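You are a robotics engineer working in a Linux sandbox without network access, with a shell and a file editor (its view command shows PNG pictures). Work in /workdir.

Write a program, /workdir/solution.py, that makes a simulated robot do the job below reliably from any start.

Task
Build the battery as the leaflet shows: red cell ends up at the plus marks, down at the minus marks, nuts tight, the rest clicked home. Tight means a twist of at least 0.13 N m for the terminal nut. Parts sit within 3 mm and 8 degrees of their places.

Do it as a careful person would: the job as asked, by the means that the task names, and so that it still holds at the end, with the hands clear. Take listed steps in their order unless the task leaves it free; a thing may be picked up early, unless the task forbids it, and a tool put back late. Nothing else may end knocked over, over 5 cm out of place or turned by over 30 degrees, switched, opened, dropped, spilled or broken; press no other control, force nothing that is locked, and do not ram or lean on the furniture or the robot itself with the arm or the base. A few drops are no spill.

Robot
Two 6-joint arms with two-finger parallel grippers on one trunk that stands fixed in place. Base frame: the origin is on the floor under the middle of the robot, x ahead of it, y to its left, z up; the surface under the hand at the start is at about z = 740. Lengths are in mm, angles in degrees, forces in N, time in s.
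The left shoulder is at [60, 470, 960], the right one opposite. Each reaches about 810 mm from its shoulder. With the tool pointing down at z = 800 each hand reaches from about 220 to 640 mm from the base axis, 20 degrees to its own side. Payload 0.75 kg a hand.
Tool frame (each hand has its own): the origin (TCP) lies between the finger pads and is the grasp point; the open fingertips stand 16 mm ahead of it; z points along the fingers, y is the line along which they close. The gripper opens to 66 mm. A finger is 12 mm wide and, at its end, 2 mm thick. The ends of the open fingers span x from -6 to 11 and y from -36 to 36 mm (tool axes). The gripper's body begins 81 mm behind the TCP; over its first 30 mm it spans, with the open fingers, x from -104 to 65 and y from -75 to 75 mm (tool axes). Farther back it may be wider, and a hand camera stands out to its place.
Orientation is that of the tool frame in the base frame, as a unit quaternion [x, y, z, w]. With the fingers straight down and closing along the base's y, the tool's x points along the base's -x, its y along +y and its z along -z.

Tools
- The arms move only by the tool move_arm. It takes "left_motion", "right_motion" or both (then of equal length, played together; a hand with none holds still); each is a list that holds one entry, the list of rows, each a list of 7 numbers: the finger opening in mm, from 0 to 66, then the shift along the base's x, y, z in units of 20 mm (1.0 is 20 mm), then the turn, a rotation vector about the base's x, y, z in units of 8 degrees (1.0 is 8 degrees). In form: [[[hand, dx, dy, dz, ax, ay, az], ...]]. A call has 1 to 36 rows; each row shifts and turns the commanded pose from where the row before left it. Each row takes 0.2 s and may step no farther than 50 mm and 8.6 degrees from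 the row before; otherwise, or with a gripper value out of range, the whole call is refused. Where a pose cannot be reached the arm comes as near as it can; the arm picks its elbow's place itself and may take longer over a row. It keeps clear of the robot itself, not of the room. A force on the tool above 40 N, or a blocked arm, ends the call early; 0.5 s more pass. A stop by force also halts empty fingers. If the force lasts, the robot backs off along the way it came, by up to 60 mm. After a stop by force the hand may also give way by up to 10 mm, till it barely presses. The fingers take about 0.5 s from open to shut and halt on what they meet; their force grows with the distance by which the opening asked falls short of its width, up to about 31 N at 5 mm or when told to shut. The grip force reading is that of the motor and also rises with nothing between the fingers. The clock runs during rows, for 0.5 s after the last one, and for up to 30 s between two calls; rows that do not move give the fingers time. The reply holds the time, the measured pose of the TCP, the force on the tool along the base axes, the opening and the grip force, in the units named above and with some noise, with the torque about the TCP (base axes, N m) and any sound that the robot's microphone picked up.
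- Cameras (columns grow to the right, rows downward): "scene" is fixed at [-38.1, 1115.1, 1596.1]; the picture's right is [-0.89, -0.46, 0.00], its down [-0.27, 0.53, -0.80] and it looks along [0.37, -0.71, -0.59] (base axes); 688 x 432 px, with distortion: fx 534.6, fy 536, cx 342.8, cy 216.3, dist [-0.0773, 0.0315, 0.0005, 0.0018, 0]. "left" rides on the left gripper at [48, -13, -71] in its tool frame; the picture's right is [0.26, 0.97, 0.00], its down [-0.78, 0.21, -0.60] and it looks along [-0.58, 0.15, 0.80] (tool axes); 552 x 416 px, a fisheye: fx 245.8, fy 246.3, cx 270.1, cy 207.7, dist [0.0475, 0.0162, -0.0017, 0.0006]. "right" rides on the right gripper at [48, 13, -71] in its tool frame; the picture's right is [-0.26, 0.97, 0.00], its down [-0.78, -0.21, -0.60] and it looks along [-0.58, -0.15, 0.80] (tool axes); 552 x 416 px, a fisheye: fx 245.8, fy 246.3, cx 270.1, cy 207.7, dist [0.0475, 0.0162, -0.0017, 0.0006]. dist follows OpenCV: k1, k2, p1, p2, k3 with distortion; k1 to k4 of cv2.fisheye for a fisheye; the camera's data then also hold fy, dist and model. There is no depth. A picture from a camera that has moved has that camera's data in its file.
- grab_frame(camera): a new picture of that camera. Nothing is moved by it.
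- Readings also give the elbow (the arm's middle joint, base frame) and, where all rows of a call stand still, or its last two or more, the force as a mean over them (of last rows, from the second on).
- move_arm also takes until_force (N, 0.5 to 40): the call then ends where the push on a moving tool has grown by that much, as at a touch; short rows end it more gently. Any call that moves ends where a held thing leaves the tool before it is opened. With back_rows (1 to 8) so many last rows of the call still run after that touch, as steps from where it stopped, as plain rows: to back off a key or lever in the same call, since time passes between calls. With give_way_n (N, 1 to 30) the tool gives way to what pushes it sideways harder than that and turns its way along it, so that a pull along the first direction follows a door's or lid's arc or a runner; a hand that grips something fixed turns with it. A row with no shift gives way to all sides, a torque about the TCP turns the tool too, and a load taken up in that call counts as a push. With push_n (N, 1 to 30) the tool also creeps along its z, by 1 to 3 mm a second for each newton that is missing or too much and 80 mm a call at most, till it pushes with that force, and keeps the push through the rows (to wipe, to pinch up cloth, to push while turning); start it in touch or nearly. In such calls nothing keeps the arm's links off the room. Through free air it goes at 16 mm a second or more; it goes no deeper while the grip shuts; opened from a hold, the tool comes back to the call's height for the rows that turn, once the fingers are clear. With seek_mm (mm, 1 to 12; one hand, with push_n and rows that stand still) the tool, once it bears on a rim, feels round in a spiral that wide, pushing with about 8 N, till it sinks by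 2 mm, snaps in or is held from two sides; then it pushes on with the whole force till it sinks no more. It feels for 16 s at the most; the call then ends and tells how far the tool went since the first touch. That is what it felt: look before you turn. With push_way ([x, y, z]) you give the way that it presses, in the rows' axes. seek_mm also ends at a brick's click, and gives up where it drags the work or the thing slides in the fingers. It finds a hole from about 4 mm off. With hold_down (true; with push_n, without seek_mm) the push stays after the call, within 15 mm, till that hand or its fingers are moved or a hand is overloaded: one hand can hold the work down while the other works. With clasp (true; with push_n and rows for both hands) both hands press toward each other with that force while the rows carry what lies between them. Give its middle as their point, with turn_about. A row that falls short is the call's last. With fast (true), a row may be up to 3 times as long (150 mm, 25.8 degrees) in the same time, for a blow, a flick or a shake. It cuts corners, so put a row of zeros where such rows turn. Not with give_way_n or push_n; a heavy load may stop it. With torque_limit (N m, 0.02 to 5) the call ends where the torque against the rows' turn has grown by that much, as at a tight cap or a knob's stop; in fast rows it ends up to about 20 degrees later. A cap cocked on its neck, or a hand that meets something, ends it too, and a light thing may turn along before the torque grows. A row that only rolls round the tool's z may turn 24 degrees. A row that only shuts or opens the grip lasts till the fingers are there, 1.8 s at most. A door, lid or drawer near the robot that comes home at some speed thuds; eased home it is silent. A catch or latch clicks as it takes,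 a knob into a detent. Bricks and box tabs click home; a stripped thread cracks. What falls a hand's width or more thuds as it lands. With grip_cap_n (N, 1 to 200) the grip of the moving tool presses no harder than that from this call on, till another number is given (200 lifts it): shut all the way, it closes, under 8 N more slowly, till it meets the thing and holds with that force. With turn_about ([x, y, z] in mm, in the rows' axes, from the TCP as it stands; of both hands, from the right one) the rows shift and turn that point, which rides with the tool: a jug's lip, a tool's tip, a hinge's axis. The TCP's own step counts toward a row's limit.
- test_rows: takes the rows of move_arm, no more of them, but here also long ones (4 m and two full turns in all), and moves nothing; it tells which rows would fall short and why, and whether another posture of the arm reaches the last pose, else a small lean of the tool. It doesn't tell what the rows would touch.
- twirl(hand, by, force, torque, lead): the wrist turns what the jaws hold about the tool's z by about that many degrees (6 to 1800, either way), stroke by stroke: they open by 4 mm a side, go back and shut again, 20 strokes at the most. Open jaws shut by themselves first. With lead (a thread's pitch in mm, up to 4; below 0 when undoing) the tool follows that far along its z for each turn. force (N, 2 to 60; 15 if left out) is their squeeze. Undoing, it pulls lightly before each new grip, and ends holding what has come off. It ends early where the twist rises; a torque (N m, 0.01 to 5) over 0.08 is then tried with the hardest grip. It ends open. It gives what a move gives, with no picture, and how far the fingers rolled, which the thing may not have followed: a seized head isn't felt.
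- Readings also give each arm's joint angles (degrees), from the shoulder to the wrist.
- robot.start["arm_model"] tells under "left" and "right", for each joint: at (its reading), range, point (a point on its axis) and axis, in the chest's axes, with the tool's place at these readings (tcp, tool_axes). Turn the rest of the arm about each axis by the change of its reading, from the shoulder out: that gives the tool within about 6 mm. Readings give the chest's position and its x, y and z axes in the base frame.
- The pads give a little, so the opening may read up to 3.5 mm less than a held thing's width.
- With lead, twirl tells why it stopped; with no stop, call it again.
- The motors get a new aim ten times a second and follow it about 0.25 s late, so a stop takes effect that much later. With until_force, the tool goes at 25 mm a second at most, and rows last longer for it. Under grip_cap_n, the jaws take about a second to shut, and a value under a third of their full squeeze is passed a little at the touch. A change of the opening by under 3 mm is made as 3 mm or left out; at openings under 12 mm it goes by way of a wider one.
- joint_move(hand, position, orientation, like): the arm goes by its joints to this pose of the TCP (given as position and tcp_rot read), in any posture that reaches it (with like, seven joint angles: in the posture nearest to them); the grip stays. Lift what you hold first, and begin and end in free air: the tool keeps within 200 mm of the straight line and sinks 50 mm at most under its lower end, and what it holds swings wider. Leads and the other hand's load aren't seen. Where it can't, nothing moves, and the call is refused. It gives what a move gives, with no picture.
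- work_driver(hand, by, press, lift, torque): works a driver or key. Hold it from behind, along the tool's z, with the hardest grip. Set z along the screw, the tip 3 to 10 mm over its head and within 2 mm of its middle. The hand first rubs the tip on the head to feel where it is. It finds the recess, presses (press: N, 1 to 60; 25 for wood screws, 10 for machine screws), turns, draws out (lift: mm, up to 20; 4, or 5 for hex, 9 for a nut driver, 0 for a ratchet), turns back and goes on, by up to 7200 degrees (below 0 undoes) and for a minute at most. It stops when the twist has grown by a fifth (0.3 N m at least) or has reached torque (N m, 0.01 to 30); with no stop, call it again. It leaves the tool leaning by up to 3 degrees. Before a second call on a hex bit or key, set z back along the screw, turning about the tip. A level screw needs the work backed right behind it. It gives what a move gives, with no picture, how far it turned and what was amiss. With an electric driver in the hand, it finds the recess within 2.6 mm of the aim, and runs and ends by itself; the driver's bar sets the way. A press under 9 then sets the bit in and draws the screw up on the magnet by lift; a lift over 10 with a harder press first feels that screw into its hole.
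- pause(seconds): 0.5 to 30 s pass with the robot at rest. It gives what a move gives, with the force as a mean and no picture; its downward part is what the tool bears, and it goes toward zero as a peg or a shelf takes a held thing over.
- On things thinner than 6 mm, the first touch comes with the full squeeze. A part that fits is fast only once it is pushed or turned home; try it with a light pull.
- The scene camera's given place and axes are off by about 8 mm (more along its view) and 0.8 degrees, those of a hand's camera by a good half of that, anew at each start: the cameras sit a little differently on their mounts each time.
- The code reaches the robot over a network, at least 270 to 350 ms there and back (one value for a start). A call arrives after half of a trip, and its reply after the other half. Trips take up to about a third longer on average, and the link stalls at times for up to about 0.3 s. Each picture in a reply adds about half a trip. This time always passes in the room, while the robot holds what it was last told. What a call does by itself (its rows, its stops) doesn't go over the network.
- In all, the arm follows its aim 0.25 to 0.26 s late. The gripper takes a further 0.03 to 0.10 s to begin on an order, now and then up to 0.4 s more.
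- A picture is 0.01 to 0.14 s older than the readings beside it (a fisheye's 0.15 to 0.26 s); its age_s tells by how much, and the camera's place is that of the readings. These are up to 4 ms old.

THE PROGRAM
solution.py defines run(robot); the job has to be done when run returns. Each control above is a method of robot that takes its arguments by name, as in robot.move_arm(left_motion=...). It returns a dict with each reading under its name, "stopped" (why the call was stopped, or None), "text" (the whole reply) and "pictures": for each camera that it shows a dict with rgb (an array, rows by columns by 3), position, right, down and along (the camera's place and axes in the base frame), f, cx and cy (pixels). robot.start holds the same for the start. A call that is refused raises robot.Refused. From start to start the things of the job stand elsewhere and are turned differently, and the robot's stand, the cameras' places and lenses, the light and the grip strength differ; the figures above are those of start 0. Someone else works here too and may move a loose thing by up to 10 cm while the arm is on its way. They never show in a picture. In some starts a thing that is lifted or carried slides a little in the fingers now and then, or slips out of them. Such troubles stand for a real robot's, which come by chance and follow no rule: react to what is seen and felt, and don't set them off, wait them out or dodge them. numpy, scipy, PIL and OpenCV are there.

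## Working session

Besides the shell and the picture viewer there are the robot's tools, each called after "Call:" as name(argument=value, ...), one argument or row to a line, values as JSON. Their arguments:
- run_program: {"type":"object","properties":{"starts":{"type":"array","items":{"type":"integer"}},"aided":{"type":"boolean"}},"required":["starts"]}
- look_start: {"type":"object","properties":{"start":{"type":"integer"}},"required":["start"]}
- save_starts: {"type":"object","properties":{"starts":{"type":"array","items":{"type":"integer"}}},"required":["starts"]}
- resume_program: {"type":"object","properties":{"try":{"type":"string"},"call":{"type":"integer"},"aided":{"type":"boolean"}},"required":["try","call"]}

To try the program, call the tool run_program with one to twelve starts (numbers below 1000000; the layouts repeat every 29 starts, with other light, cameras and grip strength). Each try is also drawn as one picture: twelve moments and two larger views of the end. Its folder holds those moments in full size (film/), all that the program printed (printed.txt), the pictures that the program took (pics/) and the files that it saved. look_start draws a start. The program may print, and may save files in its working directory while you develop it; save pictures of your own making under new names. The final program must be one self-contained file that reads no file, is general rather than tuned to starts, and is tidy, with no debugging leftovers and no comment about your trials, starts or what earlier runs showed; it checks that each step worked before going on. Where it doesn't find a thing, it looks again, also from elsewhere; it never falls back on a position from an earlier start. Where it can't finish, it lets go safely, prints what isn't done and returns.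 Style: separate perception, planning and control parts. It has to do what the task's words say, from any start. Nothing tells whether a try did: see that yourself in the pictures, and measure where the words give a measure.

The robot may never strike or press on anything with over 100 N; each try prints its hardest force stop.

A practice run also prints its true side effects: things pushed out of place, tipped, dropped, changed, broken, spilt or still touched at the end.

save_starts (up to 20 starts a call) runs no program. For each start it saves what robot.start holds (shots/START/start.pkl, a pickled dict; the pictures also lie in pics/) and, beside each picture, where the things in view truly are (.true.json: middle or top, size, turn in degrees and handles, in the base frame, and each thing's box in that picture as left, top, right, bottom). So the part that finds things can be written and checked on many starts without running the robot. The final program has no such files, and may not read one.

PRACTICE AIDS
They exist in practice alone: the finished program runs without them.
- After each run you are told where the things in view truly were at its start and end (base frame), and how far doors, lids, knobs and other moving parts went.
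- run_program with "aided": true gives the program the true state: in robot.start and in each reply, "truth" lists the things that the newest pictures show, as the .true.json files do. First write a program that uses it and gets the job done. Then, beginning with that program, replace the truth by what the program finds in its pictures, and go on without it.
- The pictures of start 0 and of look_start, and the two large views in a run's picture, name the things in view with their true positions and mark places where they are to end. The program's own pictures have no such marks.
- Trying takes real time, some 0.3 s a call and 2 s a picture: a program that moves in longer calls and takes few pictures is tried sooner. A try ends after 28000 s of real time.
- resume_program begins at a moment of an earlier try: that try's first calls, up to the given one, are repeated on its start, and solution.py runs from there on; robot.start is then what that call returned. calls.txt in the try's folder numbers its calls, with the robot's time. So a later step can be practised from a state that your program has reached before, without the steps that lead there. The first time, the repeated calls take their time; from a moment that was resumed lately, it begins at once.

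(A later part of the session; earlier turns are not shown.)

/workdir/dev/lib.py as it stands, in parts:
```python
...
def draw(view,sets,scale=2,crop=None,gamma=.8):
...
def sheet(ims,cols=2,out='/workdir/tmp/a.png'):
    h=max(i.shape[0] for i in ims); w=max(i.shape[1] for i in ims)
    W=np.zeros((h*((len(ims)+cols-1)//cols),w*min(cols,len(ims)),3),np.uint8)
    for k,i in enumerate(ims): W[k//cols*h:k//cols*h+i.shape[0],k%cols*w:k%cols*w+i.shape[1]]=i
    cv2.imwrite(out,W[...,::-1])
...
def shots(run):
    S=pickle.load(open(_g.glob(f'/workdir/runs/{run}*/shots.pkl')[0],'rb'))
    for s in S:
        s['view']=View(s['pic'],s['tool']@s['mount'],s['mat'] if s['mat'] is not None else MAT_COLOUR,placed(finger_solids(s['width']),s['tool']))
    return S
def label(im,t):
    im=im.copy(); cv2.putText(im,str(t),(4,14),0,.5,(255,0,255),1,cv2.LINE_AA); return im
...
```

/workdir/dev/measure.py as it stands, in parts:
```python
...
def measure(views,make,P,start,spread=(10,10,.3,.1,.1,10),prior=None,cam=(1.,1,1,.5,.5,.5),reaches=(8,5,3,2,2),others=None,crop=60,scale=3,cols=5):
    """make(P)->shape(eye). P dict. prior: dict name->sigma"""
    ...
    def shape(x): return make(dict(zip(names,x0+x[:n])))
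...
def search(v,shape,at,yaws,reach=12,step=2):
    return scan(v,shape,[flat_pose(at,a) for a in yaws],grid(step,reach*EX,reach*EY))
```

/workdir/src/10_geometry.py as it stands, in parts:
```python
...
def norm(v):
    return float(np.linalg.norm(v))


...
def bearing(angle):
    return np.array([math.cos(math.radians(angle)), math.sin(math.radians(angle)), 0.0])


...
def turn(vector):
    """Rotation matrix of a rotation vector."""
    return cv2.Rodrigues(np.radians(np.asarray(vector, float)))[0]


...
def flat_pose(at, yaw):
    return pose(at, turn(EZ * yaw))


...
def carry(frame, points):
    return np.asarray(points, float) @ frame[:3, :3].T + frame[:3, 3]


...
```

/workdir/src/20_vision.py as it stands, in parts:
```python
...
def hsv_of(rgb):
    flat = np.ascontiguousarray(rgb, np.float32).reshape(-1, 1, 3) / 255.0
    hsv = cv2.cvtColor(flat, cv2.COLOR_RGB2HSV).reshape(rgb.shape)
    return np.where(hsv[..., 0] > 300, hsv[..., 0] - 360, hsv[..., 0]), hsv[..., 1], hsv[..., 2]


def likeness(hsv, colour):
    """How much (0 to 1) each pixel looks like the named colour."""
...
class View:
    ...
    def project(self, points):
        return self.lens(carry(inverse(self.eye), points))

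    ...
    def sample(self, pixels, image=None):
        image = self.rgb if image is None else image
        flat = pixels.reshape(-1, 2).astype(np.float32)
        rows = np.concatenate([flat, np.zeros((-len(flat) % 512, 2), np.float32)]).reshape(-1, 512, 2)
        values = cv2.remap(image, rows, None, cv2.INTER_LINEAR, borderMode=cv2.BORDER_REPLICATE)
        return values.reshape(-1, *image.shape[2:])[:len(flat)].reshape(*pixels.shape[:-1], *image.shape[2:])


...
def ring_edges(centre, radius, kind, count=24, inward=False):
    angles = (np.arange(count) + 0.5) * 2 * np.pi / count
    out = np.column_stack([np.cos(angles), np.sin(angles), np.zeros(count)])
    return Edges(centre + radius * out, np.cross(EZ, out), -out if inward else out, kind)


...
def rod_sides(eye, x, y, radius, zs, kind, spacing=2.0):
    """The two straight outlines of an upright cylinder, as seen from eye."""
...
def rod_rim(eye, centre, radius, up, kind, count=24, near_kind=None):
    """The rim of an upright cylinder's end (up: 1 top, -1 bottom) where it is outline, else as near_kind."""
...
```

View /workdir/tmp/a.png

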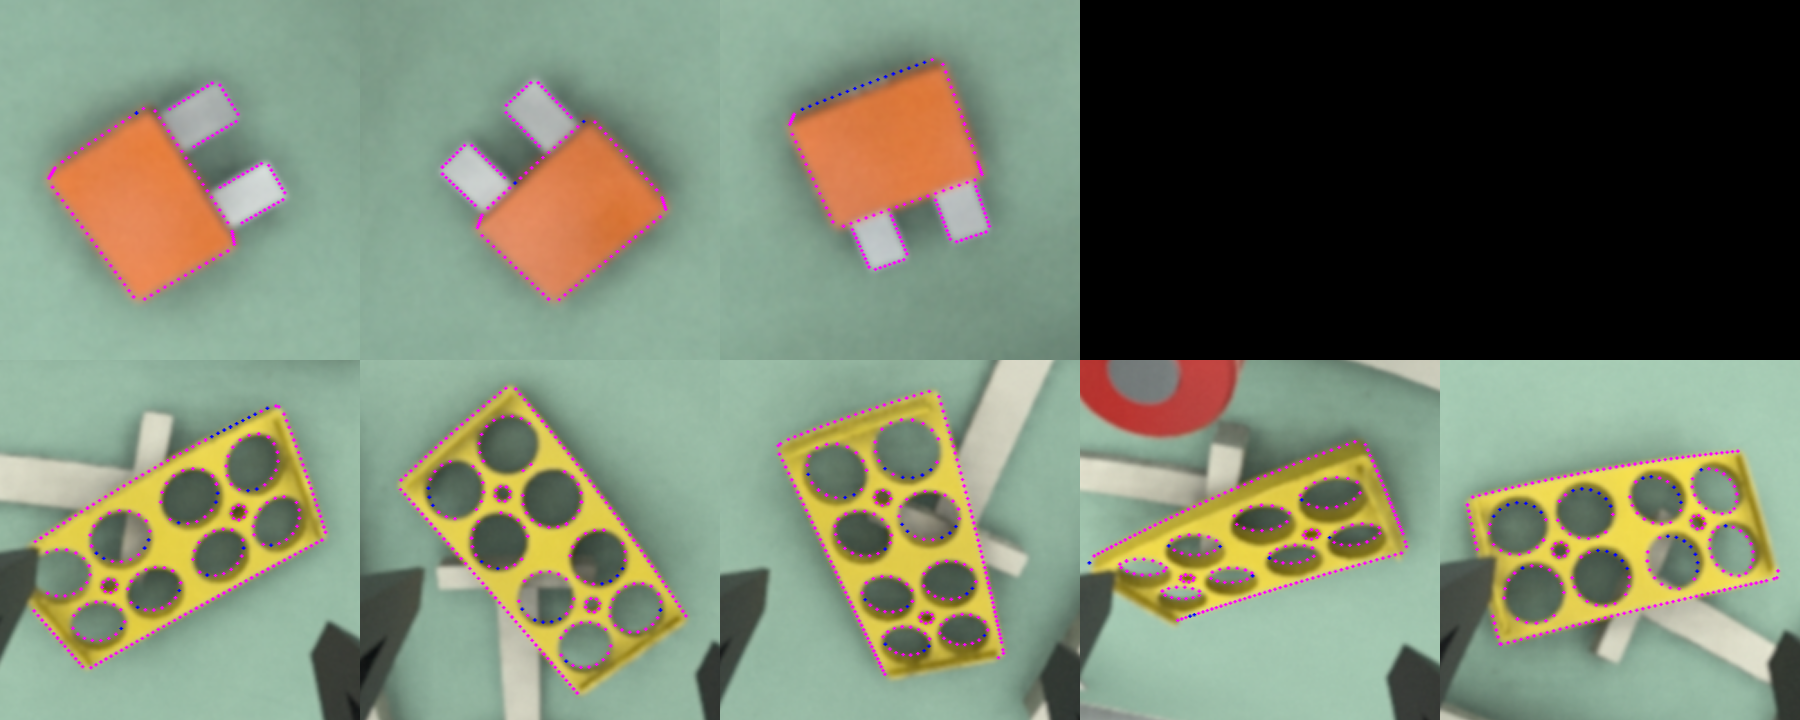

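View /workdir/tmp/b.png

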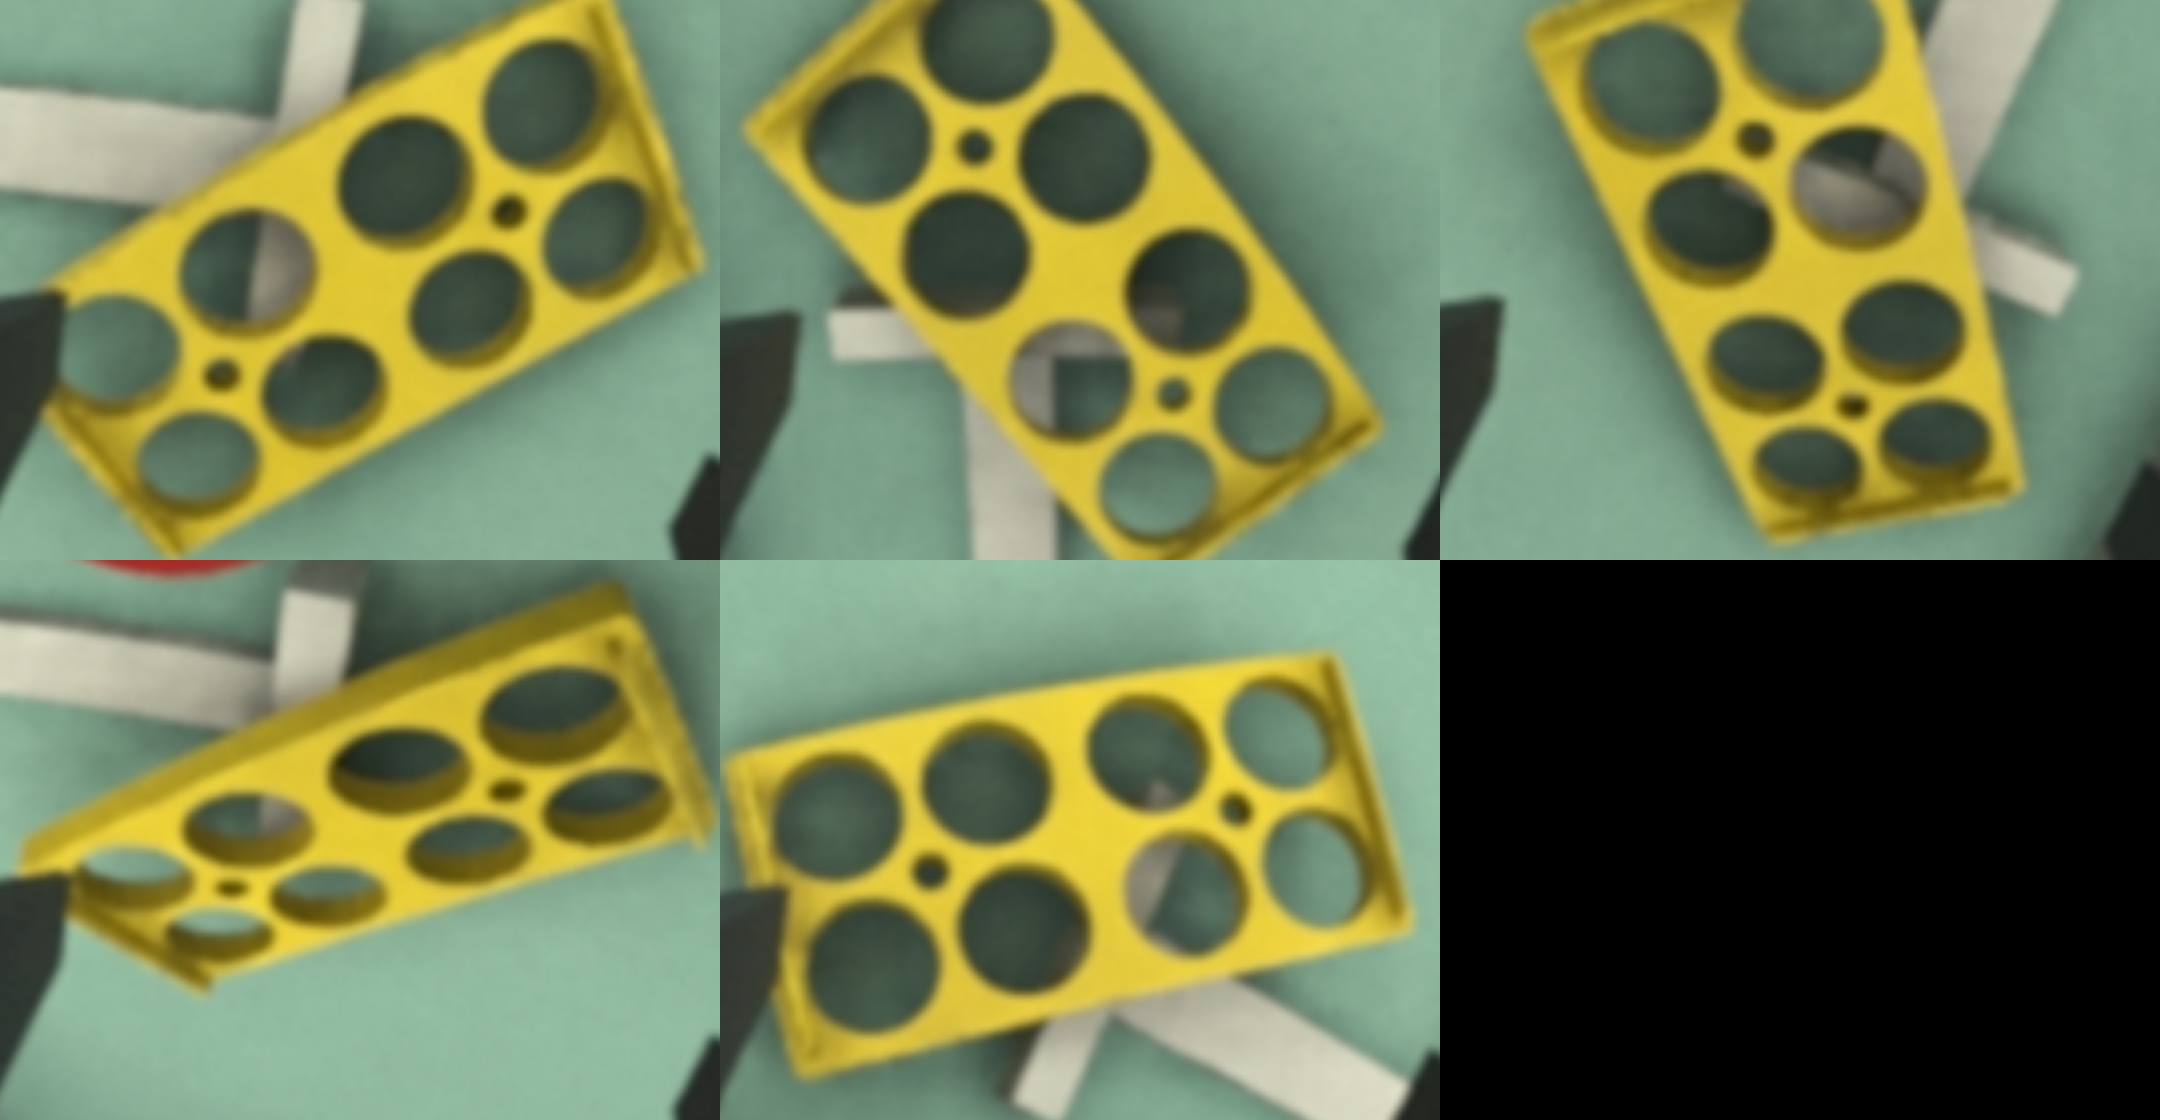

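```bash
cd /workdir
ls shots/0 shots/0/pics; cat > tmp/reach.py <<'E'
import sys; sys.path.insert(0,'/workdir/dev')
from lib import *
def things(n):
    D={}
    for f in sorted(_g.glob(f'/workdir/shots/{n}/pics/*.true.json')):
        j=json.load(open(f)); j=j if isinstance(j,list) else j.get('things',j)
        for t in j: D[(t['name'],tuple(t['centre']))]=t
    return list(D.values())
import glob as _g
def best(c,yaw,xs,z):
    out=[]
    for side in SIDES:
        b=None
        for x in xs:
            for lean in (0,10,-10,20,-20,30,-30,40,-40,45,-45):
                R=turn(EZ*yaw)@turn(EY*lean)@DOWN
                p=np.array([*c[:2],z])+bearing(yaw)*x
                w=p-R[:,2]*(199.7+10)-SHOULDER[side]
                s=norm(w)
                if b is None or s<b[0]: b=(round(s),side[0],x,lean)
        out.append(b)
    return min(out)
if __name__=='__main__':
  for n in range(29):
    T=things(n); row=[]
    for t in T:
        nm=t['name']; c=np.array(t['centre']); d=min(norm((c-SHOULDER[s])[:2]) for s in SIDES)
        if 'housing' in nm: row.append('H(%d,%d,%d) %s'%(c[0],c[1],t['yaw'],best(c,t['yaw'],(-70,-35,0,35,70),765)))
        if 'cover' in nm: row.append('C(%d,%d,t%d) %s'%(c[0],c[1],t['tilt'],best(c,t['yaw'],(-40,0,40),758)))
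        if 'spacer' in nm: row.append('S(%d,%d,t%d) %s'%(c[0],c[1],t['tilt'],best(c,t['yaw'],(-40,0,40),748)))
    print(n,*row)
E
python tmp/reach.py
```

```text
shots/0:
pics
start.pkl

shots/0/pics:
000_left.json
000_left.png
000_left.true.json
000_right.json
000_right.png
000_right.true.json
000_scene.json
000_scene.png
000_scene.true.json
0 H(363,224,1) (268, 'l', -70, -45) S(638,341,t0) (576, 'l', 40, 30) C(583,112,t0) (555, 'l', -40, -45)
1 H(603,107,166) (456, 'l', 70, 45) S(401,39,t0) (368, 'l', 40, 45) C(655,-87,t0) (539, 'r', -40, -45)
2 H(583,-94,-170) (460, 'r', 70, 45) S(395,-59,t0) (394, 'r', -40, -45) C(660,-387,t0) (534, 'r', -40, -45)
3 H(499,-34,-169) (456, 'r', 70, 45) S(704,239,t0) (562, 'l', 40, 45) C(702,-494,t0) (535, 'r', -40, -45)
4 H(587,79,-70) (491, 'l', -70, -45) S(370,160,t0) (342, 'l', 40, 45) C(328,26,t0) (381, 'r', 40, 45)
5 H(345,4,-9) (440, 'l', -70, -45) S(664,344,t19) (460, 'l', -40, -45) C(654,-307,t0) (558, 'r', 40, 45)
6 H(580,41,28) (526, 'r', -70, -45) S(598,235,t13) (447, 'l', 40, 45) C(732,-303,t0) (577, 'r', 40, 45)
7 H(560,75,-153) (543, 'r', 70, 45) S(585,280,t13) (377, 'l', -40, -45) C(593,-77,t0) (564, 'r', -40, -45)
8 H(475,4,-171) (485, 'r', 70, 45) S(582,121,t0) (517, 'l', -40, -45) C(594,-162,t0) (614, 'r', -40, 0)
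9 H(612,57,66) (569, 'r', -70, -45) S(602,353,t10) (553, 'l', 40, 0) C(648,-270,t0) (611, 'r', -40, -20)
10 H(485,160,-100) (474, 'l', -70, -40) S(619,24,t0) (621, 'r', -40, -45) C(322,82,t0) (430, 'r', -40, -45)
11 H(562,14,88) (563, 'r', -70, -45) S(449,474,t0) (273, 'l', 40, 45) C(592,-179,t0) (501, 'r', 40, 45)
12 H(350,134,27) (431, 'l', -70, -10) S(655,461,t9) (479, 'l', -40, -45) C(739,-232,t0) (579, 'r', -40, -45)
13 H(487,151,-15) (343, 'l', -70, -45) S(603,419,t11) (440, 'l', 40, 45) C(427,-308,t0) (261, 'r', 40, 45)
14 H(349,144,99) (282, 'l', 70, 45) S(602,88,t0) (599, 'r', -40, -45) C(689,-164,t0) (685, 'r', -40, -30)
15 H(358,31,178) (441, 'l', 70, 45) S(650,341,t0) (490, 'l', 40, 45) C(535,47,t0) (536, 'r', 40, 45)
16 H(567,33,-47) (455, 'l', -70, -45) S(604,339,t10) (426, 'l', -40, -45) C(636,-220,t0) (591, 'r', 40, 40)
17 H(526,-2,-107) (481, 'r', 70, 45) S(301,134,t0) (355, 'l', -40, -40) C(325,-155,t0) (287, 'r', 40, 45)
18 H(525,92,-157) (535, 'l', 70, 45) S(668,250,t7) (596, 'l', 40, 45) C(687,-190,t0) (520, 'r', 40, 45)
19 H(320,21,-171) (461, 'r', 70, 45) S(603,34,t0) (576, 'r', -40, -45) C(598,-118,t0) (616, 'l', -40, -45)
20 H(364,79,136) (285, 'l', 70, 45) S(610,258,t9) (409, 'l', 40, 45) C(609,-35,t0) (532, 'r', -40, -45)
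21 H(570,-20,133) (492, 'l', 70, 45) S(341,1,t0) (366, 'r', 40, 45) C(733,-428,t0) (567, 'r', -40, -45)
22 H(412,47,111) (354, 'l', 70, 45) S(689,288,t16) (473, 'l', 40, 45) C(587,-22,t0) (590, 'r', 40, 45)
23 H(555,-2,-173) (524, 'r', 70, 45) S(591,223,t11) (494, 'l', 40, 45) C(679,-253,t0) (592, 'r', 40, 45)
24 H(380,28,0) (456, 'l', -70, -45) S(646,87,t0) (597, 'l', -40, -45) C(640,-226,t0) (588, 'r', 40, 45)
25 H(383,101,170) (351, 'l', 70, 45) S(592,414,t0) (406, 'l', -40, -45) C(329,-69,t0) (402, 'r', 40, 45)
26 H(430,28,-2) (463, 'l', -70, -45) S(312,182,t0) (383, 'l', 40, -10) C(590,51,t0) (525, 'l', -40, -45)
27 H(595,161,-131) (607, 'l', 70, 20) S(406,71,t0) (416, 'l', -40, -45) C(653,-70,t0) (654, 'r', -40, -45)
28 H(418,76,-164) (480, 'l', 70, 40) S(601,446,t0) (375, 'l', -40, -45) C(252,-160,t0) (259, 'r', -40, -45)
```

```bash
cd /workdir/dev; python -c "
from lib import *
S=shots('016')
ims=[]
for i in (5,7,8,13,14,12):
    v=S[i]['view']; im=draw(v,[],1.15,None,1); m=cv2.resize((likeness(v.hsv,'slate')>.5).astype(np.uint8),im.shape[1::-1]); 
    ims.append(label(im,i))
sheet(ims,3)
H=flat_pose([487,151,740],-15)
for i in (1,2,3,5,7,8,13):
    v=S[i]['view']; p=v.project(carry(H,[[25,20,DECK],[48,-20,DECK],[70,22,DECK],[-35,0,DECK]])); print(i,np.round(np.array(hsv_of(v.sample(p))).T,2).tolist())
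"
```

```text
1 [[191.77000427246094, 0.09000000357627869, 0.5699999928474426], [189.7899932861328, 0.09000000357627869, 0.5699999928474426], [191.6300048828125, 0.09000000357627869, 0.5799999833106995], [190.9600067138672, 0.09000000357627869, 0.6000000238418579]]
2 [[191.6300048828125, 0.09000000357627869, 0.6499999761581421], [195.1199951171875, 0.09000000357627869, 0.6499999761581421], [188.50999450683594, 0.07999999821186066, 0.6299999952316284], [193.42999267578125, 0.09000000357627869, 0.6800000071525574]]
3 [[189.27000427246094, 0.09000000357627869, 0.6299999952316284], [195.5500030517578, 0.10000000149011612, 0.6100000143051147], [190.0500030517578, 0.09000000357627869, 0.6000000238418579], [191.9600067138672, 0.09000000357627869, 0.6399999856948853]]
5 [[191.5, 0.09000000357627869, 0.6499999761581421], [189.25, 0.07000000029802322, 0.6600000262260437], [184.00999450683594, 0.07999999821186066, 0.6299999952316284], [191.10000610351562, 0.07999999821186066, 0.6399999856948853]]
7 [[140.5500030517578, 0.07999999821186066, 0.23000000417232513], [151.55999755859375, 0.10000000149011612, 0.25999999046325684], [189.14999389648438, 0.07999999821186066, 0.6399999856948853], [150.49000549316406, 0.12999999523162842, 0.17000000178813934]]
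8 [[189.0800018310547, 0.07999999821186066, 0.6800000071525574], [188.2100067138672, 0.07999999821186066, 0.6700000166893005], [189.39999389648438, 0.07999999821186066, 0.6499999761581421], [191.4199981689453, 0.09000000357627869, 0.699999988079071]]
13 [[190.4600067138672, 0.07999999821186066, 0.6700000166893005], [184.24000549316406, 0.07999999821186066, 0.6399999856948853], [36.79999923706055, 0.3100000023841858, 0.75], [132.91000366210938, 0.10999999940395355, 0.1599999964237213]]
```

View /workdir/tmp/a.png

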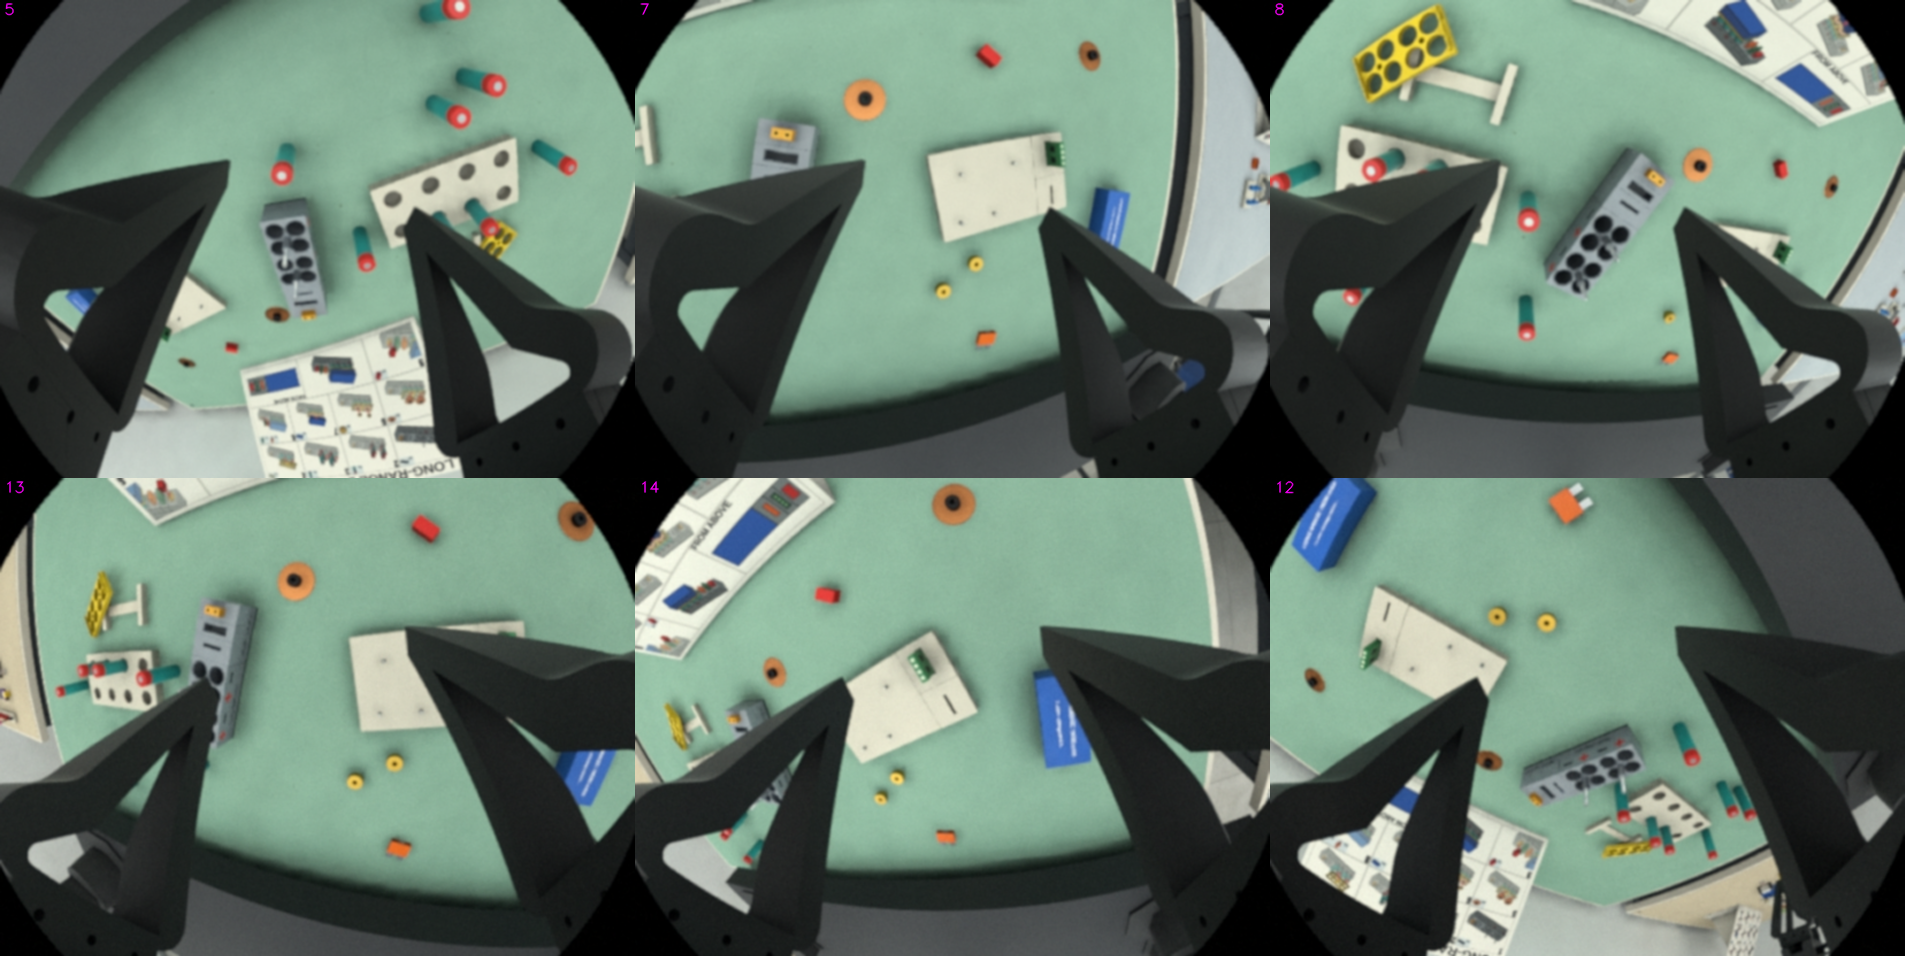

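```bash
cd /workdir; cat > /workdir/tmp/m4.py <<'E'
import sys; sys.path.insert(0,'/workdir/dev')
from measure import *
S=shots('015')
print([(i,s['tag'],s['side'][0]) for i,s in enumerate(S)])
I=[i for i,s in enumerate(S) if 'pre' in s['tag'] or 'around' in s['tag']][:5]
vs=[S[i]['view'] for i in I]
def cell(P):
    def f(eye):
        r=P['r']
        e=rod_sides(eye,0,0,r,(1,P['b']-1),'teal')+rod_sides(eye,0,0,r,(P['b']+1,P['h']),'red')+rod_rim(eye,[0,0,P['h']],r,1,'red')+rod_rim(eye,[0,0,0],r,-1,'teal')
        e+=rod_rim(eye,[0,0,P['b']],r,-1,'red')+ring_edges(np.array([0,0,P['h']+P['k']]),P['br'],'red',14,True)
        return e
    return f
P=dict(r=10.5,h=70,b=58,br=4.5,k=.3)
c=min((t for t in S[I[0]]['truth'] if 'cell' in t['name']),key=lambda t:norm(np.array(t['centre'])-S[I[0]]['tool'][:3,3]))
sc,F=search(vs[0],cell(P),[*c['centre'][:2],c['foot_top_z'][0]],[0]); print(c)
F,ims=measure(vs,cell,P,F,crop=70,scale=2.6,prior=dict(r=.05,h=.6))
sheet(ims,5)
E
python tmp/m4.py
```

```text
[(0, 'h', 'r'), (1, 'h', 'r'), (2, 'h', 'r'), (3, 'h', 'l'), (4, 'h', 'l'), (5, 'h', 'l'), (6, 'pre', 'l'), (7, 'held housing', 'l'), (8, 'h', 'l'), (9, 'h', 'l'), (10, 'h', 'l'), (11, 'cell pre', 'l'), (12, 'cell around', 'l'), (13, 'cell held', 'l'), (14, 'cell over', 'l'), (15, 'cell at', 'l'), (16, 'cell in', 'l'), (17, 'h', 'l'), (18, 'cell pre', 'l'), (19, 'cell around', 'l'), (20, 'cell held', 'l'), (21, 'cell over', 'l'), (22, 'cell at', 'l'), (23, 'cell in', 'l'), (24, 'h', 'l')]
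{'name': 'battery cell', 'centre': [452.0, 94.0, 775.0], 'size': [21.0, 21.0, 70.0], 'yaw': 134.0, 'tilt': 0, 'foot_top_z': [740.0, 810.0]}Traceback (most recent call last):
  File "/workdir/tmp/m4.py", line 17, in <module>
    F,ims=measure(vs,cell,P,F,crop=70,scale=2.6,prior=dict(r=.05,h=.6))
          ~~~~~~~^^^^^^^^^^^^^^^^^^^^^^^^^^^^^^^^^^^^^^^^^^^^^^^^^^^^^^
  File "/workdir/dev/measure.py", line 13, in measure
    px,nr=e.moved(F).in_picture(v); off,sure=search_edges(v,px,nr,e.kinds,reach)
                                             ~~~~~~~~~~~~^^^^^^^^^^^^^^^^^^^^^^^
  File "/workdir/src/20_vision.py", line 264, in search_edges
    profile = sum(view.sample(line + step * sideways) for step in (-1.2, 0, 1.2)) / 3
              ~~~^^^^^^^^^^^^^^^^^^^^^^^^^^^^^^^^^^^^^^^^^^^^^^^^^^^^^^^^^^^^^^^^
  File "/workdir/src/20_vision.py", line 264, in <genexpr>
    profile = sum(view.sample(line + step * sideways) for step in (-1.2, 0, 1.2)) / 3
                  ~~~~~~~~~~~^^^^^^^^^^^^^^^^^^^^^^^^
  File "/workdir/src/20_vision.py", line 135, in sample
    values = cv2.remap(image, rows, None, cv2.INTER_LINEAR, borderMode=cv2.BORDER_REPLICATE)
cv2.error: OpenCV(4.12.0) /io/opencv/modules/imgproc/src/imgwarp.cpp:1703: error: (-215:Assertion failed) !_map1.empty() in function 'remap'
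```

```bash
cd /workdir; sed -i 's/^I=.*/I=[11,12]/' tmp/m4.py; cat >> tmp/m4.py <<'E'
ims+=[draw(S[i]['view'],[],1.3,(130,30,410,310),1) for i in (13,14,15,16,17,22,23,24)]
sheet(ims,5)
E
python tmp/m4.py
```

```text
[(0, 'h', 'r'), (1, 'h', 'r'), (2, 'h', 'r'), (3, 'h', 'l'), (4, 'h', 'l'), (5, 'h', 'l'), (6, 'pre', 'l'), (7, 'held housing', 'l'), (8, 'h', 'l'), (9, 'h', 'l'), (10, 'h', 'l'), (11, 'cell pre', 'l'), (12, 'cell around', 'l'), (13, 'cell held', 'l'), (14, 'cell over', 'l'), (15, 'cell at', 'l'), (16, 'cell in', 'l'), (17, 'h', 'l'), (18, 'cell pre', 'l'), (19, 'cell around', 'l'), (20, 'cell held', 'l'), (21, 'cell over', 'l'), (22, 'cell at', 'l'), (23, 'cell in', 'l'), (24, 'h', 'l')]
{'name': 'battery cell', 'centre': [285.0, 292.0, 775.0], 'size': [21.0, 21.0, 70.0], 'yaw': -121.0, 'tilt': 0, 'foot_top_z': [740.0, 810.0]}
{'r': '10.46±0.04', 'h': '69.18±0.47', 'b': '58.45±0.62', 'br': '4.09±0.06', 'k': '1.52±0.20'} inl 0.86
 pose [284.74 290.88 739.81] [-0.02 -0.02  0.19] cam [0.27 0.09 1.37 0.43 0.53 0.  ]
```

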